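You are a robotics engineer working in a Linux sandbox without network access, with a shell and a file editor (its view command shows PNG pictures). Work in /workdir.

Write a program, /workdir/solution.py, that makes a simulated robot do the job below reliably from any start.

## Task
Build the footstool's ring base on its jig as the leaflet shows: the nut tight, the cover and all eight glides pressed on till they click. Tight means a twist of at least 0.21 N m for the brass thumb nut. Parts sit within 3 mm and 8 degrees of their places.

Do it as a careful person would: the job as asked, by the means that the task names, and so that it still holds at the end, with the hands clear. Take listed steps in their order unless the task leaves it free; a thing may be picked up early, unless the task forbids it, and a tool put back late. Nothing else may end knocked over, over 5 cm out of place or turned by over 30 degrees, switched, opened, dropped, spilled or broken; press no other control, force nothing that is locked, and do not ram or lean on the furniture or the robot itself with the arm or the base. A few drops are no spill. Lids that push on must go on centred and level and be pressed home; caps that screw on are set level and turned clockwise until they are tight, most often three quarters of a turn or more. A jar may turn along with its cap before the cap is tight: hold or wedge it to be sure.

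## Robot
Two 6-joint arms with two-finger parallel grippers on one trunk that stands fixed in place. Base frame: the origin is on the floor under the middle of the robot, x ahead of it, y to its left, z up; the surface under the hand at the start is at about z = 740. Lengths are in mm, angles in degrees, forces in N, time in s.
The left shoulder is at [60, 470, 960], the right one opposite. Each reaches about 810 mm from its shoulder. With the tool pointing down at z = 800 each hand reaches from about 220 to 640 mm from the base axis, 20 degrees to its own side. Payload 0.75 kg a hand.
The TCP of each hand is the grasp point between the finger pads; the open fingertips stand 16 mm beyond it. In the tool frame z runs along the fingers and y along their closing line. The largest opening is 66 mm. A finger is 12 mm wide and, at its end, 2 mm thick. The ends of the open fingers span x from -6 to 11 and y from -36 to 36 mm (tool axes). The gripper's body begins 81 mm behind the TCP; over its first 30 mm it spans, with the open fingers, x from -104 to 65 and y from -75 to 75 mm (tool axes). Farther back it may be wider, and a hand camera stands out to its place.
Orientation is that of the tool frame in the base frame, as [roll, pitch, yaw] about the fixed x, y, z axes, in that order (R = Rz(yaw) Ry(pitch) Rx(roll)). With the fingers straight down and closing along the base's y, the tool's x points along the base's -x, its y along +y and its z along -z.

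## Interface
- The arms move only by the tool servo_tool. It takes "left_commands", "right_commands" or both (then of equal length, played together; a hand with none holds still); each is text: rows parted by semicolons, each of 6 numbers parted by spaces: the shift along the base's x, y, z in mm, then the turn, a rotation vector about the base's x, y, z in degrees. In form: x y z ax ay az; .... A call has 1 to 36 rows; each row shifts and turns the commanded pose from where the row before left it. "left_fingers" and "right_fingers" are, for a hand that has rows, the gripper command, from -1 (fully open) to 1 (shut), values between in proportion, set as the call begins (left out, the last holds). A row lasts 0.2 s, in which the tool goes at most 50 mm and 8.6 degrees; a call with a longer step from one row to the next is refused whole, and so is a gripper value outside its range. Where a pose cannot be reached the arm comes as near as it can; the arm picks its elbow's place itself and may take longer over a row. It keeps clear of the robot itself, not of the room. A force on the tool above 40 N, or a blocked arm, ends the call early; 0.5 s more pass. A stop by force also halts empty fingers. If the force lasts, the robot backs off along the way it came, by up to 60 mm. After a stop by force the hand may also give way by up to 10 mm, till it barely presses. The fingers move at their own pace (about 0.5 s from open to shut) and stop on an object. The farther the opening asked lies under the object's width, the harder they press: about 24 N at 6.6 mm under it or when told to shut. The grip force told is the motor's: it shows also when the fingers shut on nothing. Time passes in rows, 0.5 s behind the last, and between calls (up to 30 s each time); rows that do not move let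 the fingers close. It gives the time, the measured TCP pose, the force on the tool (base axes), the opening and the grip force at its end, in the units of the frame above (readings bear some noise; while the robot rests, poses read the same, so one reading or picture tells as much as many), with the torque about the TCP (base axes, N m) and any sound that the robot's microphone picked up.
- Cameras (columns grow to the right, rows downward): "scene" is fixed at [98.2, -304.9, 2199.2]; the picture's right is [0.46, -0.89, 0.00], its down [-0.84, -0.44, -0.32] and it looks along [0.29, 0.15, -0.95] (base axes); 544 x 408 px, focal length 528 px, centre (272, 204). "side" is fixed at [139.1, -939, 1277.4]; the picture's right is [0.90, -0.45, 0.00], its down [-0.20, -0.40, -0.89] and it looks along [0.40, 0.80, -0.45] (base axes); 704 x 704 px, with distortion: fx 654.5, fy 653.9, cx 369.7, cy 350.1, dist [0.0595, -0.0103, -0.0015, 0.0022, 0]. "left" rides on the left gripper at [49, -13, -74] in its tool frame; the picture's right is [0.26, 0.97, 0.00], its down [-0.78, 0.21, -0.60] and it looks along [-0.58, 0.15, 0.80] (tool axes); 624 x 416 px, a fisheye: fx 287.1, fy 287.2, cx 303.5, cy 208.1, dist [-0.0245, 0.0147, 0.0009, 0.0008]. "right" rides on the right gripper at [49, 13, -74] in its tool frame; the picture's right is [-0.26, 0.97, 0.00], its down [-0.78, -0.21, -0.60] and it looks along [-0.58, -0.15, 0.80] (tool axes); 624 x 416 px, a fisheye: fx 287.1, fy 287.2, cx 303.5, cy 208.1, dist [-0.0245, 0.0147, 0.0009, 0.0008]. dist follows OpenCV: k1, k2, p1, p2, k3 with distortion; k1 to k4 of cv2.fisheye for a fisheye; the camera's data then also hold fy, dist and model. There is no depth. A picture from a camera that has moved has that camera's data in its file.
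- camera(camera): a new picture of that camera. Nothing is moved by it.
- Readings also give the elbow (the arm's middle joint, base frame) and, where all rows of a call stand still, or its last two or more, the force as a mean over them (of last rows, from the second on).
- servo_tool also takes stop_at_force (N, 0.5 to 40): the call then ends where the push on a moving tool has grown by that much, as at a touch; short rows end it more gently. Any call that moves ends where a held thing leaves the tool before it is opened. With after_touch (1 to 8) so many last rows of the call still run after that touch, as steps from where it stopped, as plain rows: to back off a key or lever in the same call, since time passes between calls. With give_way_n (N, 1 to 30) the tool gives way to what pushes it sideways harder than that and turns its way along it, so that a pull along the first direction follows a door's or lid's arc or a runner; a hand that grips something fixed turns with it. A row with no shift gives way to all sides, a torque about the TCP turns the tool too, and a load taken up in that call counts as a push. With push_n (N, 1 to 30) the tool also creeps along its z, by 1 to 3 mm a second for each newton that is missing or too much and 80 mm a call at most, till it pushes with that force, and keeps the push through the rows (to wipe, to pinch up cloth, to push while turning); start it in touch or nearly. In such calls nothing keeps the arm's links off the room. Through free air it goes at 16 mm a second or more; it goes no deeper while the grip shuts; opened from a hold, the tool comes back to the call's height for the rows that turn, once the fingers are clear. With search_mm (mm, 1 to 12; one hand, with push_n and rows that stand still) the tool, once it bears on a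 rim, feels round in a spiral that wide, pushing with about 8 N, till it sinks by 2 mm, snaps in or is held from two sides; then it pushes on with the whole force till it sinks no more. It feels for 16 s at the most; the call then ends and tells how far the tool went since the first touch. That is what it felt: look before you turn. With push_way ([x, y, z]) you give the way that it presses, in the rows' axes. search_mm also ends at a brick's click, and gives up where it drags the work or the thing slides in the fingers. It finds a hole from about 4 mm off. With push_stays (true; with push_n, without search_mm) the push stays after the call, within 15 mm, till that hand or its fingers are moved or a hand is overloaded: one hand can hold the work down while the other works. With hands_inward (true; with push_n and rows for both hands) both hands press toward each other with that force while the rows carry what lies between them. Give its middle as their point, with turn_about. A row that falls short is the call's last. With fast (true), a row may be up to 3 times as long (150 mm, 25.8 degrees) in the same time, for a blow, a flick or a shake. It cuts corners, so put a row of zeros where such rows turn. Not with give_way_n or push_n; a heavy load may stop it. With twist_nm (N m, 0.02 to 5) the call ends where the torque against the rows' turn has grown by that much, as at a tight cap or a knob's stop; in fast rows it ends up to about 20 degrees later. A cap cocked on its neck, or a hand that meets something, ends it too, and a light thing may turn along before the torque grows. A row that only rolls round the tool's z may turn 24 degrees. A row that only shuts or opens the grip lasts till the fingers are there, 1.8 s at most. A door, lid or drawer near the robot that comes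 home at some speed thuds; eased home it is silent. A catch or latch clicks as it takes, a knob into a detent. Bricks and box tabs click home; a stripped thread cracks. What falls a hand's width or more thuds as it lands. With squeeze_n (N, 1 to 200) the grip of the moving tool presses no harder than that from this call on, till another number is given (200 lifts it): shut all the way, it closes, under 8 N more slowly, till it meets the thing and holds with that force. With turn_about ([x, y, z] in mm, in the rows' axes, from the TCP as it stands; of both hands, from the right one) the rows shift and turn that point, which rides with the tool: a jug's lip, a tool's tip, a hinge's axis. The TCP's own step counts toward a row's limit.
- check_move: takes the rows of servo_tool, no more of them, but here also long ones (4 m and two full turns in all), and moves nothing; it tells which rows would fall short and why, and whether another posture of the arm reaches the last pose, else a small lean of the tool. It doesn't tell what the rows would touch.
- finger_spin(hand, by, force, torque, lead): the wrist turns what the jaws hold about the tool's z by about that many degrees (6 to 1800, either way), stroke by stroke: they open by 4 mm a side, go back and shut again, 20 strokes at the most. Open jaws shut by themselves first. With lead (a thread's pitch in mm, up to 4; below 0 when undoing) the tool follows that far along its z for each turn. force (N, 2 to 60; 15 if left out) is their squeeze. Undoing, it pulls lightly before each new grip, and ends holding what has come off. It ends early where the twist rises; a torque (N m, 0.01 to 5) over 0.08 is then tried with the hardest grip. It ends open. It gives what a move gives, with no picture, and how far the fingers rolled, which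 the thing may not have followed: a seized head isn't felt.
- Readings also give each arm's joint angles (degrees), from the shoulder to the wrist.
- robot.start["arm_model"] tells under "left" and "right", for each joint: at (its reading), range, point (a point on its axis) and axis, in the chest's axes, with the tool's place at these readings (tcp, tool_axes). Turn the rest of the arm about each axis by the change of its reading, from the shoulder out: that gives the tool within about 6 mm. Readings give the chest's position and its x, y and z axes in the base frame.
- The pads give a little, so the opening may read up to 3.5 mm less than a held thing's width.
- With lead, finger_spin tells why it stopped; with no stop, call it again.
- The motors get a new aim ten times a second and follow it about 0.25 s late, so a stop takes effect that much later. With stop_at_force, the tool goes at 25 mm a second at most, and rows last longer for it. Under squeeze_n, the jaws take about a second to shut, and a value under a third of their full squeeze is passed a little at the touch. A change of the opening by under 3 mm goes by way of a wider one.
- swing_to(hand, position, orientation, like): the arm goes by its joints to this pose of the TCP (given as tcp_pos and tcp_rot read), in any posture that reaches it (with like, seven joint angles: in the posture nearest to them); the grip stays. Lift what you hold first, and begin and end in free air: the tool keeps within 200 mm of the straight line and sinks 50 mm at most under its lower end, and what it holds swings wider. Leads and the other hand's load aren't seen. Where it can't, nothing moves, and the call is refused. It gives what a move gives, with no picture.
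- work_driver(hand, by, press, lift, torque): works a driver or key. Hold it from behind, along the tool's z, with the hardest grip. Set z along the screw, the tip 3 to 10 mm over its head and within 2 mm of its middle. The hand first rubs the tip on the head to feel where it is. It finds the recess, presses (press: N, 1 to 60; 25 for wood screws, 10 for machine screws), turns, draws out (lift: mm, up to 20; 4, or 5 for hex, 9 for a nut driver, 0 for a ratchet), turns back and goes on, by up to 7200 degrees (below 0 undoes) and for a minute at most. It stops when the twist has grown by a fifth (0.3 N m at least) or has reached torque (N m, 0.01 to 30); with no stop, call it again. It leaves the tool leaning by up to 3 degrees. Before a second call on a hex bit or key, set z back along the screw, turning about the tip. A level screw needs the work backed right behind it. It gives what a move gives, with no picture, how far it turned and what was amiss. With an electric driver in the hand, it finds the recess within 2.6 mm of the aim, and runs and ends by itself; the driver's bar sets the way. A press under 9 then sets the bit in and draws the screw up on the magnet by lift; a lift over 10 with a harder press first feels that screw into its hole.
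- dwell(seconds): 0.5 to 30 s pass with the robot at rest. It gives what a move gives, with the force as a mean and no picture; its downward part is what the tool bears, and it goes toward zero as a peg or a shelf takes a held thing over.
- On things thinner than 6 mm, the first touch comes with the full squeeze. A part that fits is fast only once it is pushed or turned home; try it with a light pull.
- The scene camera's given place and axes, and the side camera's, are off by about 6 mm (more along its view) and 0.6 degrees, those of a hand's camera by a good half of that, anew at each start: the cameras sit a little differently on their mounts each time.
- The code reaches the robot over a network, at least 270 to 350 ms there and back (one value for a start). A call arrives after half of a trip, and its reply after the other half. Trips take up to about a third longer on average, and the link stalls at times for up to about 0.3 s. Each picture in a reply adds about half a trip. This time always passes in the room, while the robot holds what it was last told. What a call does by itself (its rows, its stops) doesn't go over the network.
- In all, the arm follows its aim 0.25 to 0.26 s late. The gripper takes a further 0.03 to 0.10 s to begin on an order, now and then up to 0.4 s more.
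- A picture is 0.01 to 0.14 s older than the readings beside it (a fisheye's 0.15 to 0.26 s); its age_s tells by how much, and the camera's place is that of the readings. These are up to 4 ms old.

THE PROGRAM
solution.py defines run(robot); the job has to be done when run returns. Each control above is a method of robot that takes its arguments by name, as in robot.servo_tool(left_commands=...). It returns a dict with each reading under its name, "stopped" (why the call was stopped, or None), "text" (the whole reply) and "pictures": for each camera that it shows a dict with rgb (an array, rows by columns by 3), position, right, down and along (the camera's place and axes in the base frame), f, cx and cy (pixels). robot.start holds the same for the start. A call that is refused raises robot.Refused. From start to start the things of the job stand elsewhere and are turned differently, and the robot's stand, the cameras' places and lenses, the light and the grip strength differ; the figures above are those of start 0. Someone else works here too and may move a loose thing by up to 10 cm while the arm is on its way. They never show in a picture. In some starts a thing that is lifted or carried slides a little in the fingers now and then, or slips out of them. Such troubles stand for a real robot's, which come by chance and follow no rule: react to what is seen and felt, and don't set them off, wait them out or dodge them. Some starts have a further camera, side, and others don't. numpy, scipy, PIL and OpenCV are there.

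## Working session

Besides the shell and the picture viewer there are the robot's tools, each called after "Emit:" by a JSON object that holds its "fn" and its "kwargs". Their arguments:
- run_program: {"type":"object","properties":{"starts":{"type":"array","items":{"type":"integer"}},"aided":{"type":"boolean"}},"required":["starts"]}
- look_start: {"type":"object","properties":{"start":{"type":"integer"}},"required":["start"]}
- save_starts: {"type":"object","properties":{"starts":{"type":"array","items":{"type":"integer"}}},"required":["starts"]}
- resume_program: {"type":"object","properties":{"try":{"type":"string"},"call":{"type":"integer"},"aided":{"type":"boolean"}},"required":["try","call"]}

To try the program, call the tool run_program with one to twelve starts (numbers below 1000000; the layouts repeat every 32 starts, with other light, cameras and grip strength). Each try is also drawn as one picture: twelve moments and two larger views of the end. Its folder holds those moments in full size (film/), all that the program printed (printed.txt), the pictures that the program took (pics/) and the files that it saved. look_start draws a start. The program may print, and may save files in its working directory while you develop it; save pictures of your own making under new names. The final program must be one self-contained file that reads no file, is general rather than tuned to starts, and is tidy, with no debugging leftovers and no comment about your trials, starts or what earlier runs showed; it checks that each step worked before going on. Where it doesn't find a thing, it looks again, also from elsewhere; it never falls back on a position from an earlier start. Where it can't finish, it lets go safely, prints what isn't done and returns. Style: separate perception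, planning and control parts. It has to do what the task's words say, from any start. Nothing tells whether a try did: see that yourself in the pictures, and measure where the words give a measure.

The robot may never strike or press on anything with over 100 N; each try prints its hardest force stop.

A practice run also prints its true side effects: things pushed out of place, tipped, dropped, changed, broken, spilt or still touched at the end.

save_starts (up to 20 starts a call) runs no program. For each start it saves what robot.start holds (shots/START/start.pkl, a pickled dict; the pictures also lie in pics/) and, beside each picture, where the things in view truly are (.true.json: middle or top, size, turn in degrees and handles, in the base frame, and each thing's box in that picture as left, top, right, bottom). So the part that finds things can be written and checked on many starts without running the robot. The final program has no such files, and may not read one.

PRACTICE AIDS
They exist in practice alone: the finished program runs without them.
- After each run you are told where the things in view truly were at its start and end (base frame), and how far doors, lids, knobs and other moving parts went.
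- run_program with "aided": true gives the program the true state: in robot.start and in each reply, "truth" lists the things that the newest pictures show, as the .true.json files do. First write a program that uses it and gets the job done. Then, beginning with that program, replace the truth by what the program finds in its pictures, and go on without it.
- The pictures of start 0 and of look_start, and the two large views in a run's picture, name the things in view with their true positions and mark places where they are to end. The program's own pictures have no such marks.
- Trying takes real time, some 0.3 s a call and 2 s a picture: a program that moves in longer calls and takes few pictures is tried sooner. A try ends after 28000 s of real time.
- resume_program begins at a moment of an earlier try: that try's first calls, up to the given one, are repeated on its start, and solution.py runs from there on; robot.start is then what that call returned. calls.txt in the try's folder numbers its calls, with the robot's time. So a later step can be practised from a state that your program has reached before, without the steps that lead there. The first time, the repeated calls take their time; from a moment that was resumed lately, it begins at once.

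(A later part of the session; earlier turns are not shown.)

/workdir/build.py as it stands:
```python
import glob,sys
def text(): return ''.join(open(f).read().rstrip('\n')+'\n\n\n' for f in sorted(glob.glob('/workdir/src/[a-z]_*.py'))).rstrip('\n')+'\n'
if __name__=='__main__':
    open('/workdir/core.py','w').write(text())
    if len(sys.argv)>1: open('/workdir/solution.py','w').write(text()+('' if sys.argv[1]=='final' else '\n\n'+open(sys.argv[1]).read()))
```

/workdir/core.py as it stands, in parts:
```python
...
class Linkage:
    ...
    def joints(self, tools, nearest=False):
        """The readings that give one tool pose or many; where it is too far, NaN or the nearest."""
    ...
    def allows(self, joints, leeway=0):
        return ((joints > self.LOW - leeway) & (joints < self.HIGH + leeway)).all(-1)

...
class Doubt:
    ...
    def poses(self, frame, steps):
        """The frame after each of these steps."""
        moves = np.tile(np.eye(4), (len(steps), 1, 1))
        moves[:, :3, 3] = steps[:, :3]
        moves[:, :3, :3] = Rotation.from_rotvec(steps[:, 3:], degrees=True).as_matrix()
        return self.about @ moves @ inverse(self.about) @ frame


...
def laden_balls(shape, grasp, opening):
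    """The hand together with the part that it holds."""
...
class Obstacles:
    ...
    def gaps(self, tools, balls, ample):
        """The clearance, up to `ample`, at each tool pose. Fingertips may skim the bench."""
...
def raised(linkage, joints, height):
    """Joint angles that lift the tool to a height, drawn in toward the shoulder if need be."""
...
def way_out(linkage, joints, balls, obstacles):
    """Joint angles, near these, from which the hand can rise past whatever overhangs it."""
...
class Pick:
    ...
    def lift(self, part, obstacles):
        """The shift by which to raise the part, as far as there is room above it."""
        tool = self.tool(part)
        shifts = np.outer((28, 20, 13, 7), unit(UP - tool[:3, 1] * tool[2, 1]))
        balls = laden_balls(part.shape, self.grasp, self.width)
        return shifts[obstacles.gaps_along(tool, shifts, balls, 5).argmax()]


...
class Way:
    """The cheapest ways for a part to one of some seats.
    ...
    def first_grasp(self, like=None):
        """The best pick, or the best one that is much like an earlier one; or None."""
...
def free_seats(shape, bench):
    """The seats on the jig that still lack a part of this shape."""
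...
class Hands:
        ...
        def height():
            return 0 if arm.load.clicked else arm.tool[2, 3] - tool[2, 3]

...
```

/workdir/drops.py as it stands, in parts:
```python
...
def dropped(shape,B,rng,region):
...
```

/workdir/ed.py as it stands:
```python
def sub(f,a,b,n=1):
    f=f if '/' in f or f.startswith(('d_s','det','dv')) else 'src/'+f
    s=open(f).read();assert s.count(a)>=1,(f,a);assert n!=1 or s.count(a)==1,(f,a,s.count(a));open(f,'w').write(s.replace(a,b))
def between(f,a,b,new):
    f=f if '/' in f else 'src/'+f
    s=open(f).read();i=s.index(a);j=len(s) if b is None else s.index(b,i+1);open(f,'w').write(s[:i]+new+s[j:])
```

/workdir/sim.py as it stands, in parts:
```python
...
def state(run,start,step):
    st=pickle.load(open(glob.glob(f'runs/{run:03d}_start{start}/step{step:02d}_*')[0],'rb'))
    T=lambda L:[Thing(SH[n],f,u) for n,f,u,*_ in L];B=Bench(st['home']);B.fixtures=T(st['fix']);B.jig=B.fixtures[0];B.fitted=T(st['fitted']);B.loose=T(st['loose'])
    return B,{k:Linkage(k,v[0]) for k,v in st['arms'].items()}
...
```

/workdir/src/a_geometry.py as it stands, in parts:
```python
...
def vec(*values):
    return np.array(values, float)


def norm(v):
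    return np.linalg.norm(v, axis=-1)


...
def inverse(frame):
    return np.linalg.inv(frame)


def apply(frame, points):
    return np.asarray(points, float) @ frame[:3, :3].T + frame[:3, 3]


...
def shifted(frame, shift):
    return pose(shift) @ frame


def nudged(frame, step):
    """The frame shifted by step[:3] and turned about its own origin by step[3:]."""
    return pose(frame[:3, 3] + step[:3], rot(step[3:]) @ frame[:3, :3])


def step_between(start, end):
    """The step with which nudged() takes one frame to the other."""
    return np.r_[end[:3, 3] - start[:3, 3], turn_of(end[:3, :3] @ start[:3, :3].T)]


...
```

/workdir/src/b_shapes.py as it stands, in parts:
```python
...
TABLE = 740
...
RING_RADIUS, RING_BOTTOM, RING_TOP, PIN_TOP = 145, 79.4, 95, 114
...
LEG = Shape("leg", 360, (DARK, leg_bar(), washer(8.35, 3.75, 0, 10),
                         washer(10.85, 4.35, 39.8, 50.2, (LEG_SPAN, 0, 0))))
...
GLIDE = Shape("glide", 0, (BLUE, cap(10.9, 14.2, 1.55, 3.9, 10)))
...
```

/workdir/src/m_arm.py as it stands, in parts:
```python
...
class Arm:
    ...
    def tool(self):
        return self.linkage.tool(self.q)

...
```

```bash
cd /workdir && cat > /tmp/v.py <<'E'
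from drops import *
for sh,step,want in((GLIDE,13,(-48,52)),(LEG,5,(-21,-86,-9))):
  B,K=state(25,3,step);rng=np.random.default_rng(1)
  for i in range(50 if sh is GLIDE else 20):
    x=dropped(sh,B,rng,'jig')
    if round(apply(inverse(B.home),x.middle)[0]) not in want:continue
    B.loose.append(x);w=Way(x,free_seats(sh,B),B,K);p=w.first_grasp();k=K[p.side];T=shifted(p.tool(x),p.lift(x,w.obstacles));b=laden_balls(x.shape,p.grasp,p.width)
    q=k.joints(T);e=way_out(k,q,b,w.obstacles);C=[q,e]
    for h in(30,60,100,140,190):C.append(raised(k,C[-1],T[2,3]+h))
    print(q.round(),p.lift(x,w.obstacles).round(),step_between(T,k.tool(e))[:3].round(),step_between(T,k.tool(C[-1]))[:3].round())
    print(w.obstacles.gaps(np.array([k.tool(j) for a,c in zip(C,C[1:]) for j in np.linspace(a,c,5)[:-1]]),b,35).round());B.loose.remove(x)
E
python3 - < /tmp/v.py
```

```text
[48. 58. 51.  5. 73. 92.] [ 0. -0.  7.] [10.  6. 15.] [ -0.  17. 190.]
[ 5.  4.  3.  2.  1. -0. -1. -2. -2. -3. -1. -1.  3. 11. 19. 27. 35. 35. 35. 35. 35. 35. 35. 35.]
[ 45.  65.  36.  -2.  67. 168.] [ 0.  0. 13.] [-10.   6.  15.] [-25.  20. 190.]
[ 5.  4.  2.  1.  0. -2. -2. -1. -2. -2. -2. -2.  3. 11. 19. 28. 35. 35. 35. 35. 35. 35. 35. 35.]
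[  50.   64.   34.   -8.   75. -158.] [-0. -0. 20.] [ 0. -0.  0.] [-26.  30. 190.]
[ 8.  8.  8.  8.  8.  1. -5. -8. -8. -4.  2.  8. 15. 23. 31. 35. 35. 35. 35. 35. 35. 35. 35. 35.]
[48. 67. 32. 20. 91. 84.] [ 1. -1. 13.] [ 0. 12. 15.] [-21.  33. 190.]
[ 5.  2. -1. -4. -6. -8. -8. -8. -7. -5. -8. -7. -7. -3.  3. 11. 20. 28. 35. 35. 35. 35. 35. 35.]
[39. 53. 57. -4. 73. 59.] [-0.  0. 20.] [ -6. -10.   0.] [-14.  -4. 190.]
[ 7.  6.  5.  5.  4. -3. -9. -7. -7. -3.  3.  9. 15. 23. 31. 35. 35. 35. 35. 35. 35. 35. 35. 35.]
```

```bash
cd /workdir && cat > /tmp/e.py <<'E'
from ed import *
between('h_clearance.py','def way_out(','        gaps = obstacles.gaps(tools, balls, 35)','''def climb(linkage, corners, height):
    """The corners of a joint path, with more of them by which the tool goes up to a height."""
    corners = list(corners)
    low = linkage.tool(corners[-1])[2, 3]
    for rung in np.linspace(low, height, max(int(np.ceil((height - low) / 45)), 0) + 1)[1:]:
        corners.append(raised(linkage, corners[-1], rung))
    return corners


def filled(linkage, corners):
    """The joint path through some corners in short steps, and its tool poses."""
    legs = [np.linspace(a, b, int(abs(b - a) @ linkage.SWEEP / 12) + 2)[1:]
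            for a, b in zip(corners, corners[1:])]
    path = np.vstack([corners[0]] + legs)
    return path, np.array([linkage.tool(joints) for joints in path])


def way_out(linkage, joints, balls, obstacles):
    """The corners of a short path to where the hand can rise past whatever overhangs it."""
    tool, random = linkage.tool(joints), np.random.default_rng(0)

    def corners(step):
        shares = np.linspace(0, 1, int(np.ceil(norm(step) / 25)) + 1)[1:]
        return [joints] + [linkage.joints(nudged(tool, step * share)) for share in shares]

    def cost(step):
        start = corners(step)
        if not all(linkage.allows(at, 3) and abs(at - joints).max() < 70 for at in start[1:]):
            return np.inf
        tools = filled(linkage, climb(linkage, start, TABLE + PIN_TOP + 50))[1]
        gaps = obstacles.gaps(tools, balls, 8)
        shortfalls = np.maximum(np.minimum(gaps[0] + 0.4 * np.arange(len(gaps)), 8) - gaps, 0)
        return shortfalls.max() + shortfalls.mean() + norm(step) / 50

    best, spread = [(cost(np.zeros(6)), np.zeros(6))], vec(25, 25, 12, 8, 8, 16)
    for _ in range(8):
        if best[0][0] > 2.5:
            steps = [random.normal(best[k % len(best)][1], spread) for k in range(70)]
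            best = sorted(best + [(cost(step), step) for step in steps], key=lambda one: one[0])[:4]
            spread = 0.8 * spread
    return corners(best[0][1])


def route(linkage, start, goal, balls, obstacles):
    """A joint path that keeps clear and slows down near things, or None."""
    low = min(linkage.tool(joints)[2, 3] for joints in (start, goal))
    ends = [way_out(linkage, joints, balls, obstacles) for joints in (start, goal)]
    options = []
    for rise in (0, 30, 60, 100, 140, 190, 250):
        up, down = (climb(linkage, end, low + rise) for end in ends)
        path, tools = filled(linkage, up + down[::-1])
''')
E
python3 - < /tmp/e.py && python3 build.py; (python3 drops.py 25/3 "[('GLIDE',13,50),('COVER',9,16)]" jig > o1.txt 2>&1 &  python3 drops.py 25/3 "[('LEG',5,20)]" jig > o2.txt 2>&1; wait); cat o1.txt o2.txt
```

```text
GLIDE [-95. 100.  26.] 90 pull[-73.  35.  -0.] NOGRASP 5s
GLIDE [114. -82.  26.] 90 pull[-79.  33.  -0.] NOGRASP 5s
GLIDE [136. -44.  22.] 180 pull[-73.  35.  -0.] NOGRASP 5s
GLIDE [103. -56.  22.] 0 pull[-73.  35.  -0.] NOGRASP 5s
GLIDE [-48. -47.  22.] 180 l9 o32/0 gap3.9 NOWAYOUT rest180 11s
GLIDE [ 52. -55.  22.] 0 l15 o32/0 gap6.2 NOWAYOUT seat 6s
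GLIDE [93. 41. 22.] 0 pull[-73.  35.  -0.] NOGRASP 5s
GLIDE 7 of 50
COVER [136.   4.  25.] 180 pull[-35.  19.  -1.] l21 o53/0 gap-0.3 NOWAYOUT rest180 17s
COVER [-73.  77.  25.] 0 l21 o53/0 gap7.6 NOWAYOUT seat 13s
COVER 2 of 16
LEG [-86. -74.  24.] 19 l25 o27/0 gap9.0 NOWAYOUT seat 8s
LEG [ 31. 122.  26.] 90 l22 o20/0 gap-0.6 NOWAYOUT hand 16s
LEG [-59.  17.  27.] 159 l8 o27/0 gap6.1 NOWAYOUT hand 16s
LEG 3 of 20
```

```bash
cd /workdir && wc -l src/*.py && cat d_trace.py && cat cfg.txt && cat build.py && cat ed.py
```

```text
   221 src/a_geometry.py
   186 src/b_shapes.py
    80 src/c_linkage.py
   239 src/d_picture.py
   130 src/e_calibration.py
   276 src/f_parts.py
    79 src/g_bench.py
   151 src/h_clearance.py
    44 src/i_views.py
   399 src/j_grasps.py
   102 src/k_seats.py
   239 src/m_arm.py
   189 src/n_eyes.py
   259 src/o_hands.py
   190 src/p_job.py
  2784 total
import pickle,time,traceback,copy
np.set_printoptions(precision=1,suppress=True,linewidth=200)
_NAMES={'stool leg':LEG,'stool hub':HUB,'clamp disc':DISC,'brass thumb nut':NUT,'hub cover':COVER,'ring glide':GLIDE}
_SH={s.name:s for s in(JIG,CLUTTER,TRAY,RACK,LEAFLET,*PARTS)}
_LOG=open('trace.txt','w');_JL=open('log.pkl','wb');_print=print;_S={'n':0,'pics':0,'truth':None,'tr':[]}
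def log(*a):_print(_S['n'],*a,file=_LOG,flush=True)
class _R:
    def __init__(s,r):s.r=r;s.start=r.start;s.Refused=r.Refused
    def __getattr__(s,name):
        def f(**k):
            r=getattr(s.r,name)(**k);_S['n']+=1
            if name!='camera':pickle.dump((_S['n'],k,{x:y for x,y in r.items() if x not in('pictures','text','truth')},{a.side:(a.aim,0,0) for a in _S['job'].arms}),_JL);_JL.flush()
            if name=='camera':_S['truth']=r.get('truth');_S['pics']+=1;_S['data']=r['pictures'][k['camera']]
            elif r.get('heard') or r['stopped'] or any('reach' in x for x in r):log('   !!',r.get('heard'),r['stopped'],[(x,r[x]) for x in r if 'reach' in x])
            return r
        return f
def _truth(part):
    B=_S['job'].arms.bench;T=[t for t in _S['truth'] or [] if _NAMES.get(t['name']) is part.shape]
    if not T or _S.get('J') is None:return ''
    c=apply(inverse(B.home),part.middle)+_S['J'];t=min(T,key=lambda t:norm(t['centre']-c));return f"| true {vec(*t['centre'])-_S['J']} t{t['tilt']} y{t['yaw']} err {c-t['centre']} tilt {tilt_of(part.frame):.0f}"
def _rel(p):return apply(inverse(_S['job'].arms.bench.home),p)
def _state():
    j=_S['job'];B=j.arms.bench;P=lambda L:[(t.shape.name,t.frame,t.sure) for t in L]
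    return dict(home=B.home,fix=P(B.fixtures),fitted=P(B.fitted),loose=P(B.loose),mounts=j.eyes.mounts,J=_S.get('J'),step=_S.get('step'),
      arms={a.side:(a.linkage.errors,0,a.q,a.width,B.loose.index(a.load) if a.load else None,a.grasp,a.aim,0) for a in j.arms})
def _wrap(cls,name,before=None,after=None):
    f=getattr(cls,name)
    def g(*a,**k):
        m=before(*a,**k) if before else None
        try:r=f(*a,**k)
        except Trouble as t:
            if not hasattr(t,'told'):t.told=1;log('TROUBLE',name,t);_S['tr'].append(f"{_S['n']}:{t}"[:70])
            raise
        if after:after(r,m,*a,**k)
        return r
    setattr(cls,name,g)
_track=track
def track(thing,doubt,pictures,others):
    f=_track(thing,doubt,pictures,others);log('    track',thing.shape.name,f'{f.share:.2f} {f.detail:.2f} n{f.count}',step_between(np.eye(4),inverse(doubt.about)@f.frame@inverse(thing.frame)@doubt.about));return f
_identify=identify
def identify(g,p,o):
    f=_identify(g,p,o)
    if _S['job'].bench:log('    identify',g.shape.name,len(p),f'{f.share:.2f} {f.detail:.2f} n{f.count}',_rel(apply(f.frame,g.shape.middle)),round(tilt_of(f.frame)))
    return f
def _shot(r,m,e,arm):
    d=dict(_S['data']);d['rgb']=cv2.imencode('.png',d['rgb'])[1];pickle.dump((arm.side,d,_S['truth'],_state()),open(f"s{_S['n']:04d}.pkl",'wb'))
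    for t in _S['truth'] or []:
        if t['name']=='clamp disc' and _S.get('J') is None:_S['J']=vec(*t['centre'])+(-83,355,-19)
_wrap(Eyes,'shot',None,_shot)
_wrap(Eyes,'get_bearings',None,lambda r,m,e:log('bearings',e.bench.home[:3,3],len(e.bench.fixtures),[(t.shape.name[:3],*map(int,_rel(t.middle)),round(tilt_of(t.frame)),int(t.sure)) for t in e.bench.loose]))
_wrap(Eyes,'inspect',None,lambda r,m,e,p:log('  inspected',_truth(p)))
_wrap(Eyes,'confirm',None,lambda r,m,e,p,a:log('  confirmed',_truth(p)))
_wrap(Eyes,'search_bench',lambda e,t:log('SEARCH'),lambda r,m,e,t:log([(t.shape.name[:3],*map(int,_rel(t.middle)),round(tilt_of(t.frame)),int(t.sure)) for t in e.bench.loose]))
_wrap(Eyes,'check_grasp',None,lambda r,m,e,a,p:log('  in hand',_truth(a.load)))
_wrap(Eyes,'sits_right',None,lambda r,m,e,p,s,pic:log('  sits',r,vec(*misfit(p,s),tilt_of(p.frame)),_truth(p)))
_wrap(Eyes,'find_jig_again',None,lambda r,m,e:log('  jig at',step_between(e.bench.home,e.bench.jig.frame)))
_wrap(Hands,'carry',lambda h,p,s:log('CARRY',p.shape.name,_rel(p.middle),round(tilt_of(p.frame)),p.sure))
_wrap(Hands,'grip',lambda h,a,t,o,s:log('  grip',a.side,s.name,round(180-tilt_of(t)),o,a.linkage.joints(t).round()),lambda r,m,h,a,t,o,s:log('  gripped',a.width,a.reading('finger_force'),step_between(t,a.tool)))
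_wrap(Hands,'put',lambda h,a,w,s:log('  put',a.side,_rel(s.frame[:3,3]),round(tilt_of(s.frame)),s.depth))
_wrap(Hands,'insert',lambda h,a,t,d:_S.update(goal=t),lambda r,m,h,a,t,d:(log('  inserted',step_between(t,a.tool),round(180-tilt_of(t)),a.q.round()),_S.update(goal=None)))
_wrap(Hands,'press_home',lambda h,p:log('  press home'),lambda r,m,h,p:log('  pressed',r))
_wrap(Hands,'hand_over',lambda h,g,o:log('  hand over',g.side,g.linkage.joints(o.tool).round()))
_wrap(Hands,'lay_down',lambda h,a:log('  lay down'))
_wrap(Hands,'withdraw',lambda h,a,o:_S.update(goal=None))
_wrap(Hands,'slide_jig',lambda h,a,g:log('SLIDE',a,_rel(g[:3,3])))
_wrap(Arm,'feel_for_hole',lambda a:a.tool,lambda r,m,a:(log('    felt',step_between(m,a.tool),{k:v for k,v in a.reply.items() if not k.startswith(('left_','right_','chest','pic','text','truth'))}),_S['tr'].append(f"{_S['n']}:felt")))
_wrap(Arm,'push',None,lambda r,m,a,f:log('    push',f,a.tool[:3,3],a.reading('contact_force'),a.clicked))
_wrap(Arm,'move',None,lambda r,m,a,g,*x,**k:_S.get('goal') is not None and log('    at',step_between(_S['goal'],a.tool)[:3],'aim',step_between(_S['goal'],g)[:3],a.reading('contact_force')))
_wrap(NutRunner,'stroke',None,lambda r,m,n:log('  stroke',r,round(n.turned),n.twist(),n.arm.width,n.arm.reading('contact_force'),step_between(n.tool(n.spin(),n.turned),n.arm.tool)))
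_wrap(NutRunner,'tighten',None,lambda r,m,n:(log('  tighten',round(r,2),round(n.turned),n.arm.width),_S.update(nut=(round(float(r),2),round(n.turned)))))
for _n in('fit','fasten_nut','draw_jig_near','return_jig'):_wrap(Job,_n)
def _restore(job,d):
    T=lambda L:[Thing(_SH[n],f,s) for n,f,s in L];B=Bench(d['home']);B.fixtures=T(d['fix']);B.jig=B.fixtures[0];B.fitted=T(d['fitted']);B.loose=T(d['loose']);_S['J']=d['J']
    job.arms.bench=job.bench=B;job.eyes.mounts=d['mounts'];job.hands=Hands(job.arms,job.eyes)
    for a in job.arms:e,_,q,w,l,g,a.aim,_=d['arms'][a.side];a.linkage=Linkage(a.side,e)
def run(robot):
    job=_S['job']=Job(_R(robot));steps=job.steps();first=0;t0=time.process_time();cfg=eval(open('/workdir/cfg.txt').read())
    if robot.start['time']>0:d=pickle.load(open(cfg['resume'],'rb'));_restore(job,d);first=d['step'];_S['n']=int(cfg['resume'][-8:-4])
    Job.TRIES=cfg.get('tries',9)
    try:
        for k in range(first,min(len(steps),cfg.get('stop',99))):
            _S['step']=k
            if k:pickle.dump(_state(),open(f"step{k:02d}_{_S['n']:04d}.pkl",'wb'))
            if k in cfg.get('exp',{}):exec(open('/workdir/'+cfg['exp'][k]).read(),{**globals(),'job':job,'B':job.bench,'A':job.arms,'cfg':cfg})
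            log('STEP',k,steps[k][0]);job.persist(steps[k][1])
        _print('DONE',end=' ')
    except Trouble as t:_print('GAVE UP at',k,end=' ')
    except Exception:_print(traceback.format_exc()[-700:]);log(traceback.format_exc())
    job.finish();_print(_S['n'],'calls',_S['pics'],'pics',round(time.process_time()-t0),'cpu',_S.get('nut'),_S['tr'][:12])
{'tries':4,'resume':'/workdir/runs/025_start3/step02_0040.pkl','exp':{2:'x1.py'}}
import glob,sys
def text(): return ''.join(open(f).read().rstrip('\n')+'\n\n\n' for f in sorted(glob.glob('/workdir/src/[a-z]_*.py'))).rstrip('\n')+'\n'
if __name__=='__main__':
    open('/workdir/core.py','w').write(text())
    if len(sys.argv)>1: open('/workdir/solution.py','w').write(text()+('' if sys.argv[1]=='final' else '\n\n'+open(sys.argv[1]).read()))
def sub(f,a,b,n=1):
    f=f if '/' in f or f.startswith(('d_s','det','dv')) else 'src/'+f
    s=open(f).read();assert s.count(a)>=1,(f,a);assert n!=1 or s.count(a)==1,(f,a,s.count(a));open(f,'w').write(s.replace(a,b))
def between(f,a,b,new):
    f=f if '/' in f else 'src/'+f
    s=open(f).read();i=s.index(a);j=len(s) if b is None else s.index(b,i+1);open(f,'w').write(s[:i]+new+s[j:])
```

```bash
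cd /workdir && cat src/p_job.py
```

```text
# ======================================================================================
# The job
# ======================================================================================

class Job:
    """Goes through the leaflet's steps, checking each and trying again where it failed."""

    TRIES = 9

    def __init__(self, robot):
        self.robot, self.arms = robot, Arms(robot)
        self.eyes = Eyes(robot, self.arms)
        self.bench = self.hands = self.nut_runner = None
        self.searches, self.stock, self.looked_over = 0, sum(PARTS.values()), set()

    def steps(self):
        def fitting(shape, text):
            return [(text, functools.partial(self.fit, shape))] * PARTS[shape]

        return [("finding the jig and the parts", self.begin),
                ("bringing the jig within reach", self.draw_jig_near),
                *fitting(HUB, "the hub into its nest"),
                *fitting(LEG, "a leg onto its pins"),
                ("a check of the legs", functools.partial(self.look_over, LEG)),
                *fitting(DISC, "the clamp disc onto the stud"),
                ("the nut onto the stud and tight", self.fasten_nut),
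                *fitting(COVER, "the cover pressed on"),
                *fitting(GLIDE, "a glide pressed on"),
                ("a check of the cover and the glides", functools.partial(self.look_over, *CAPS)),
                ("the jig back in its place", self.return_jig)]

    def persist(self, step):
        """Repeats a step until it tells that it is done."""
        trouble = Trouble("it took too many moves")
        for _ in range(self.TRIES):
            try:
                if any(step() for _ in range(6)):
                    return
            except (Trouble, self.robot.Refused) as latest:
                trouble = latest
        raise Trouble(trouble)

    def begin(self):
        self.eyes.get_bearings()
        self.bench, self.hands = self.arms.bench, Hands(self.arms, self.eyes)
        return True

    def draw_jig_near(self):
        middle = self.bench.jig.middle
        if self.arms.nearest(middle).linkage.reach(middle) < UPRIGHT_REACH:
            return True
        self.pull_jig(middle, UPRIGHT_REACH - 8)
        return False

    def pull_jig(self, point, reach, *stuck):
        """Slides the jig till a point of it is within reach, or first moves a part aside."""
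        pull = plan_pull(self.bench, self.arms.linkages, point, reach)
        if pull is None:
            raise Trouble("the jig can't come near enough")
        waiting = [arm.load for arm in self.arms if arm.load]
        waiting += [part for part in pull.in_the_way if part not in stuck and part.failures < 3]
        if waiting:
            self.carry(waiting[0], places_aside(waiting[0], pull, self.bench, self.arms.linkages))
        else:
            self.hands.slide_jig(pull.angle, pull.goal)

    def make_way_to(self, part):
        """Draws the jig nearer if a part that twice couldn't be got at lies on it or close by."""
        if part.failures > 1 and norm(part.middle - self.bench.jig.middle) < 260:
            reach = self.arms.nearest(part.middle).linkage.reach(part.middle)
            self.pull_jig(part.middle, reach - 35, part)

    def return_jig(self):
        way = apply(inverse(self.bench.jig.frame), self.bench.home[:3, 3])
        if norm(way) < 25:
            return True
        self.hands.slide_jig(heading(-way), self.bench.home)
        return False

    def carry(self, part, seats):
        try:
            return self.hands.carry(part, seats)
        except Trouble:
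            part.failures += 1
            raise

    def next_part(self, shape):
        """The part in a hand, else the loose part of this shape that is easiest to take."""
        for arm in self.arms:
            if arm.load and arm.load.failures % 3 == 2:
                self.hands.lay_down(arm)
            elif arm.load:
                return arm.load
        bench = self.bench
        if (len(bench.loose + bench.fitted) < self.stock
                or all(part.failures % 5 == 4 for part in bench.loose if part.shape is shape)):
            self.searches += 1
            self.eyes.search_bench(self.searches)
            self.stock = len(bench.loose + bench.fitted)
        parts = [part for part in bench.loose if part.shape is shape]
        if not parts:
            raise Trouble(f"no loose {shape.name} was found")
        return min(parts, key=lambda part: awkwardness(part, bench))

    def fit(self, shape):
        part, seats = self.next_part(shape), free_seats(shape, self.bench)
        seat = None if self.arms.holder(part) else seat_at(part, seats)
        if not (seat and (part.clicked or self.eyes.review(part, seat))):
            try:
                arm, seat = self.carry(part, seats)
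            except OutOfReach:
                self.make_way_to(part)
                raise
            if seat not in seats:
                return False
            arm.let_go(WIDEST)
            if not self.eyes.sits_right(part, seat, self.eyes.look(arm)) and not part.clicked:
                part.failures += 1
                raise Trouble(f"the {shape.name} doesn't sit right")
        if shape in CAPS and not part.clicked:
            self.hands.press_home(part)
            if not part.clicked:
                self.carry(part, seats)
                raise Trouble(f"the {shape.name} didn't click")
        part.frame = seated(part, seat)
        self.bench.mark_fitted(part)
        return True

    def look_over(self, *shapes):
        """Checks the fitted parts of these shapes, and fits anew what has come out."""
        if shapes not in self.looked_over:
            parts = [part for part in self.bench.fitted if part.shape in shapes]
            gone = self.eyes.displaced(parts)
            self.looked_over.add(shapes)
            for part in parts:
                if part in gone or (part.shape in CAPS and not part.clicked):
                    part.clicked = False
                    self.bench.mark_loose(part)
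        for shape in shapes:
            if self.bench.missing(shape):
                self.fit(shape)
                return False
        return True

    def fasten_nut(self):
        if self.bench.missing(NUT):
            if self.fit(NUT):
                self.nut_runner = NutRunner(self.hands)
            return False
        runner, nut = self.nut_runner, self.bench.fitted_part(NUT)
        try:
            twist = runner.run()
        except Trouble:
            if runner.turned < 360 and self.eyes.displaced([nut]):
                self.bench.mark_loose(nut)
            raise
        seat = Seat(runner.hub, pose(UP * NUT_SEAT))
        down = (self.eyes.sits_right(nut, seat, self.eyes.look(runner.arm))
                or self.eyes.review(nut, seat))
        nut.frame = seat.frame
        if not down:
            raise Trouble("the nut didn't run down")
        if twist < runner.TIGHT:
            raise Trouble(f"the nut took only {twist:.2f} N m")
        return True

    def finish(self):
        """Lets go of whatever is held and takes the hands clear."""
        for arm in self.arms:
            try:
                if arm.load:
                    self.hands.lay_down(arm)
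                self.arms.park(arm)
            except (Trouble, self.robot.Refused) as trouble:
                print(f"The {arm.side} hand isn't clear: {trouble}.")


def run(robot):
    job = Job(robot)
    steps = job.steps()
    try:
        while steps:
            job.persist(steps[0][1])
            del steps[0]
    except Trouble as trouble:
        print(f"Stopped, as {trouble}. Not done: {'; '.join(text for text, _ in steps)}.")
    else:
        print("The ring base is built.")
    finally:
        job.finish()
```

```bash
cd /workdir && cat src/o_hands.py
```

```text
# ======================================================================================
# Control: handling the parts
# ======================================================================================

class Hands:
    """Picks parts up, passes them on, sets them down and presses them home."""

    def __init__(self, arms, eyes):
        self.arms, self.eyes, self.bench = arms, eyes, arms.bench

    def withdraw(self, arm, opening):
        """Opens the fingers a little and draws the hand back."""
        arm.let_go(opening)
        arm.move(backed_off(arm.tool, STAND_OFF))

    def carry(self, part, seats):
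        """Takes a part one step on its way to one of the seats. Returns the arm and the place."""
        arm = self.arms.holder(part)
        if arm is None and not part.sure:
            self.eyes.inspect(part)
        way = Way(part, seats, self.bench, self.arms.linkages)
        part.sure = False
        arm = arm or self.pick(part, way)
        for _ in range(4):
            stop = way.next_stop(arm.side, arm.grasp)
            if isinstance(stop, Seat):
                self.put(arm, way, stop)
                return arm, stop
            if stop is None:
                break
            arm = self.hand_over(arm, stop)
        self.lay_down(arm)
        raise Trouble(f"the {part.shape.name} lay badly in the hand")

    def pick(self, part, way):
        pick = way.first_grasp()
        if pick is None:
            raise OutOfReach(f"no hand gets at the {part.shape.name}")
        arm = self.arms.by_side[pick.side]
        self.arms.travel_to(arm, backed_off(pick.tool(part), STAND_OFF),
                            opening=pick.opening_to_look(part, way.obstacles))
        picture = self.eyes.look(arm)
        self.eyes.confirm(part, picture)
        if pick.is_tight(part, way.obstacles):
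            self.eyes.check_boards(part, picture)
            way.obstacles = Obstacles(self.bench.things(part))
            pick = way.first_grasp(like=pick) or pick
        self.grip(arm, part, pick.tool(part), pick.opening, pick.width)
        arm.load, arm.grasp = part, pick.grasp
        arm.move(shifted(arm.tool, pick.lift(part, way.obstacles)), 9)
        return arm

    def grip(self, arm, thing, tool, opening, width):
        """Brings the open fingers round a thing, shuts them, and checks by their width."""
        def short():
            return (tool - arm.tool)[:3, 3] @ tool[:3, 2]

        arm.send([arm.aim], opening)
        arm.line_up(tool, -tool[:3, 2], (20, 13), within=1.8 if opening > width + 9 else 1)
        arm.move(backed_off(tool, 6), 5)
        if norm(step_between(arm.tool, backed_off(tool, 6))[:3]) < 5:
            arm.move(tool, 3, free=False)
            if short() > 2.5:
                arm.push(2.5)
                arm.relax()
        if short() < 3.5:
            arm.shut()
            if abs(arm.width - width) < 3:
                return
        self.withdraw(arm, opening)
        raise Trouble(f"the fingers missed the {thing.shape.name}")

    def put(self, arm, way, seat):
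        """Looks at the part and its seat from close by, lowers it in and lets go."""
        part = arm.load
        tool = way.release(arm.side, arm.grasp, seat)[1]
        self.arms.travel_to(arm, way.lookout(arm.side, arm.grasp, tool, seat))
        picture = self.eyes.look(arm)
        if not self.eyes.check_grasp(arm, picture) and seat.depth and part.failures < 3:
            self.lay_down(arm)
            raise Trouble(f"it couldn't be seen how the {part.shape.name} lay in the hand")
        if seat.depth:
            self.eyes.check_seat(seat, picture)
        tool = way.release_from(arm.q, arm.side, arm.grasp, seat)
        if tool is None:
            raise Trouble(f"the {part.shape.name} has turned in the fingers")
        if seat.depth:
            self.insert(arm, tool, seat.depth)
        else:
            arm.line_up(tool, UP, (10, 5), within=3)
            arm.move(shifted(tool, -0.5 * UP), 3, free=False)
        if part.shape is GLIDE and seat.depth:
            self.press_till_click(arm, part, (4, 7, 10))
        self.withdraw(arm, way.grasps.opening)

    def insert(self, arm, tool, depth):
        """Lowers the held part into its seat, feeling for it if the part stands on top."""
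        def height():
            return 0 if arm.load.clicked else arm.tool[2, 3] - tool[2, 3]

        def lower(goal):
            arm.move(shifted(goal, -UP), 3, free=False)
            if height() > 1:
                arm.push(2.5)

        arm.load.clicked = False
        arm.line_up(tool, UP, depth + vec(12, 7, 3))
        lower(tool)
        if height() > min(3, depth / 2):
            rim = height()
            arm.line_up(tool, UP, depth + vec(9, 4))
            arm.move(shifted(tool, UP * (rim - 0.5)), 3, free=False)
            arm.feel_for_hole()
            if height() > 1:
                lower(shifted(arm.tool, -UP * height()))
        if height() > 3:
            arm.move(shifted(arm.tool, UP * max(depth + 8 - height(), 8)), 6)
            raise Trouble(f"the {arm.load.shape.name} didn't go into its seat")

    @staticmethod
    def press_till_click(arm, part, forces):
        for force in forces:
            if not part.clicked:
                arm.push(force)

    def press_home(self, part):
        """Presses on a cap's top with shut fingertips till it clicks."""
        top = apply(part.frame, UP * part.shape.height)
        side, tool = best_poke(top, self.arms.linkages, Obstacles(self.bench.things(part)))
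        arm = self.arms.by_side[side]
        self.arms.travel_to(arm, shifted(tool, 25 * UP), opening=0)
        arm.line_up(tool, UP, (12, 5), within=1.5)
        arm.move(shifted(tool, -UP), 2, free=False)
        self.press_till_click(arm, part, (4, 8, 12, 17))
        arm.relax()
        arm.move(shifted(arm.tool, 28 * UP))

    def hand_over(self, giver, handover):
        part, taker = giver.load, self.arms.other(giver)
        self.arms.travel_to(giver, handover.tool)
        planned = part.frame
        self.eyes.check_grasp(giver, self.eyes.look(giver))
        if norm(step_between(planned @ handover.grasp, part.frame @ handover.grasp)) > 10:
            raise Trouble(f"the {part.shape.name} has turned in the fingers")
        self.arms.travel_to(taker, backed_off(part.frame @ handover.grasp, 45), alone=False)
        picture, others = self.eyes.look(taker), [Thing(HAND, giver.tool)]
        found = track(part, Doubt(pose(part.middle), 3, 3, 3, 1.5, 1.5, 1.5), [picture], others)
        if found.share < 0.4:
            raise Trouble(f"the {taker.side} hand didn't see the {part.shape.name}")
        opening = grasps_of(part.shape).opening
        self.grip(taker, part, found.frame @ handover.grasp, opening, handover.width)
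        taker.load, taker.grasp = part, handover.grasp
        self.withdraw(giver, opening)
        self.arms.park(giver)
        return taker

    def lay_down(self, arm):
        """Lowers the held part onto a free spot, however it lies in the hand, and lets go."""
        part = arm.load
        tool = drop_off(part, arm.grasp, arm.linkage, self.bench)
        self.arms.travel_to(arm, shifted(tool, 25 * UP))
        arm.move(tool, 5, free=False)
        self.withdraw(arm, grasps_of(part.shape).opening)

    def slide_jig(self, angle, goal):
        """Takes the jig by its ring at an angle, and slides it to the goal."""
        jig = self.bench.jig
        side, grasp = ring_grasp(angle, goal, self.bench, self.arms.linkages)
        arm = self.arms.by_side[side]
        self.arms.travel_to(arm, backed_off(jig.frame @ grasp, STAND_OFF + 15))
        self.eyes.check_seat(Seat(jig, grasp), self.eyes.look(arm))
        self.grip(arm, jig, jig.frame @ grasp, RING_OPENING, RING_WIDTH)
        start, way = arm.tool, (goal - jig.frame)[:3, 3] * (1, 1, 0)
        try:
            arm.drag(way)
        finally:
            arm.relax()
            self.bench.slide_jig((arm.tool - start)[:3, 3] * (1, 1, 0))
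            self.withdraw(arm, RING_OPENING)
        self.eyes.find_jig_again()


class NutRunner:
    """Screws the nut down with an upright hand, stroke by stroke."""

    TIGHT, WANTED = 0.21, 0.27  # N m
    STROKE = 140  # degrees to either side of the wrist's middle
    TRAVEL = 360 * (THREAD_START - NUT_SEAT) / THREAD_PITCH

    def __init__(self, hands):
        self.hands, self.hub = hands, hands.bench.fitted_part(HUB)
        self.arm = hands.arms.nearest(self.hub.middle)
        self.turned, self.idle_twists = 0, []

    def tool(self, spin, turned):
        height = np.interp(turned, (0, self.TRAVEL), (THREAD_START, NUT_SEAT))
        middle = apply(self.hub.frame, UP * (height + NUT.height / 2))
        return pinch(middle, self.arm.linkage.outward(middle) - spin, 0, 3.5) @ pose(0.5 * EX)

    def spin(self):
        return self.arm.q[5] * self.arm.linkage.sign

    def twist(self):
        return abs(self.arm.reading("ft_torque")[2])

    def take_hold(self):
        """Turns the open hand back over the nut, and grips it."""
        arm, goal = self.arm, self.tool(-self.STROKE, self.turned)
        spins = np.arange(self.spin(), -self.STROKE, -8.2)[1:]
        tools = [shifted(self.tool(spin, self.turned), 7 * UP) for spin in [*spins, -self.STROKE]]
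        arm.follow(arm.linkage.joints(np.array(tools)))
        arm.line_up(goal, UP, (3, 0), within=1.4)
        arm.shut()
        if abs(arm.width - GRIP_WIDTHS[NUT][0]) > 3:
            raise Trouble("the fingers missed the nut")

    def stroke(self):
        """Turns clockwise. Tells whether the nut ran freely all the way."""
        arm, start = self.arm, self.spin()
        tools = [self.tool(turn - self.STROKE, self.turned + turn)
                 for turn in np.linspace(0, 2 * self.STROKE - 10, 34)[1:]]
        free = arm.follow(arm.linkage.joints(np.array(tools)), free=False, twist_nm=0.13)
        self.turned += self.spin() - start
        if free:
            self.idle_twists.append(self.twist())
        return free

    def tighten(self):
        """Turns on in small steps. Returns the greatest twist beyond that of free running."""
        arm, start, most = self.arm, self.spin(), 0
        idle = np.median(self.idle_twists or [0.13])
        for _ in range(30):
            if most >= self.WANTED or self.spin() > min(start + 30, 165):
                break
            arm.send([arm.aim @ turning(UP * (1.5 if most < 0.1 else 0.7))] * 2)
            most = max(most, self.twist() - idle)
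        self.turned += self.spin() - start
        return most

    def run(self):
        """Returns the twist at which the nut was left."""
        arm, eyes = self.arm, self.hands.eyes
        start = arm.linkage.joints(self.tool(-self.STROKE, self.turned), nearest=True)
        self.hands.arms.travel(arm, raised(arm.linkage, start, self.tool(0, 0)[2, 3] + 35))
        eyes.check_seat(Seat(self.hub, pose(UP * NUT_SEAT)), eyes.look(arm))
        arm.move(shifted(self.tool(-self.STROKE, self.turned), 8 * UP), opening=NUT_OPENING)
        twists = []
        try:
            for _ in range(12):
                self.take_hold()
                if not self.stroke():
                    twists.append(self.tighten())
                    if twists[-1] >= self.WANTED or len(twists) == 3:
                        break
                arm.let_go(NUT_OPENING)
        finally:
            arm.let_go(NUT_OPENING)
            self.hands.arms.travel(arm, raised(arm.linkage, arm.q, arm.tool[2, 3] + 40))
        return max(twists, default=0)
```

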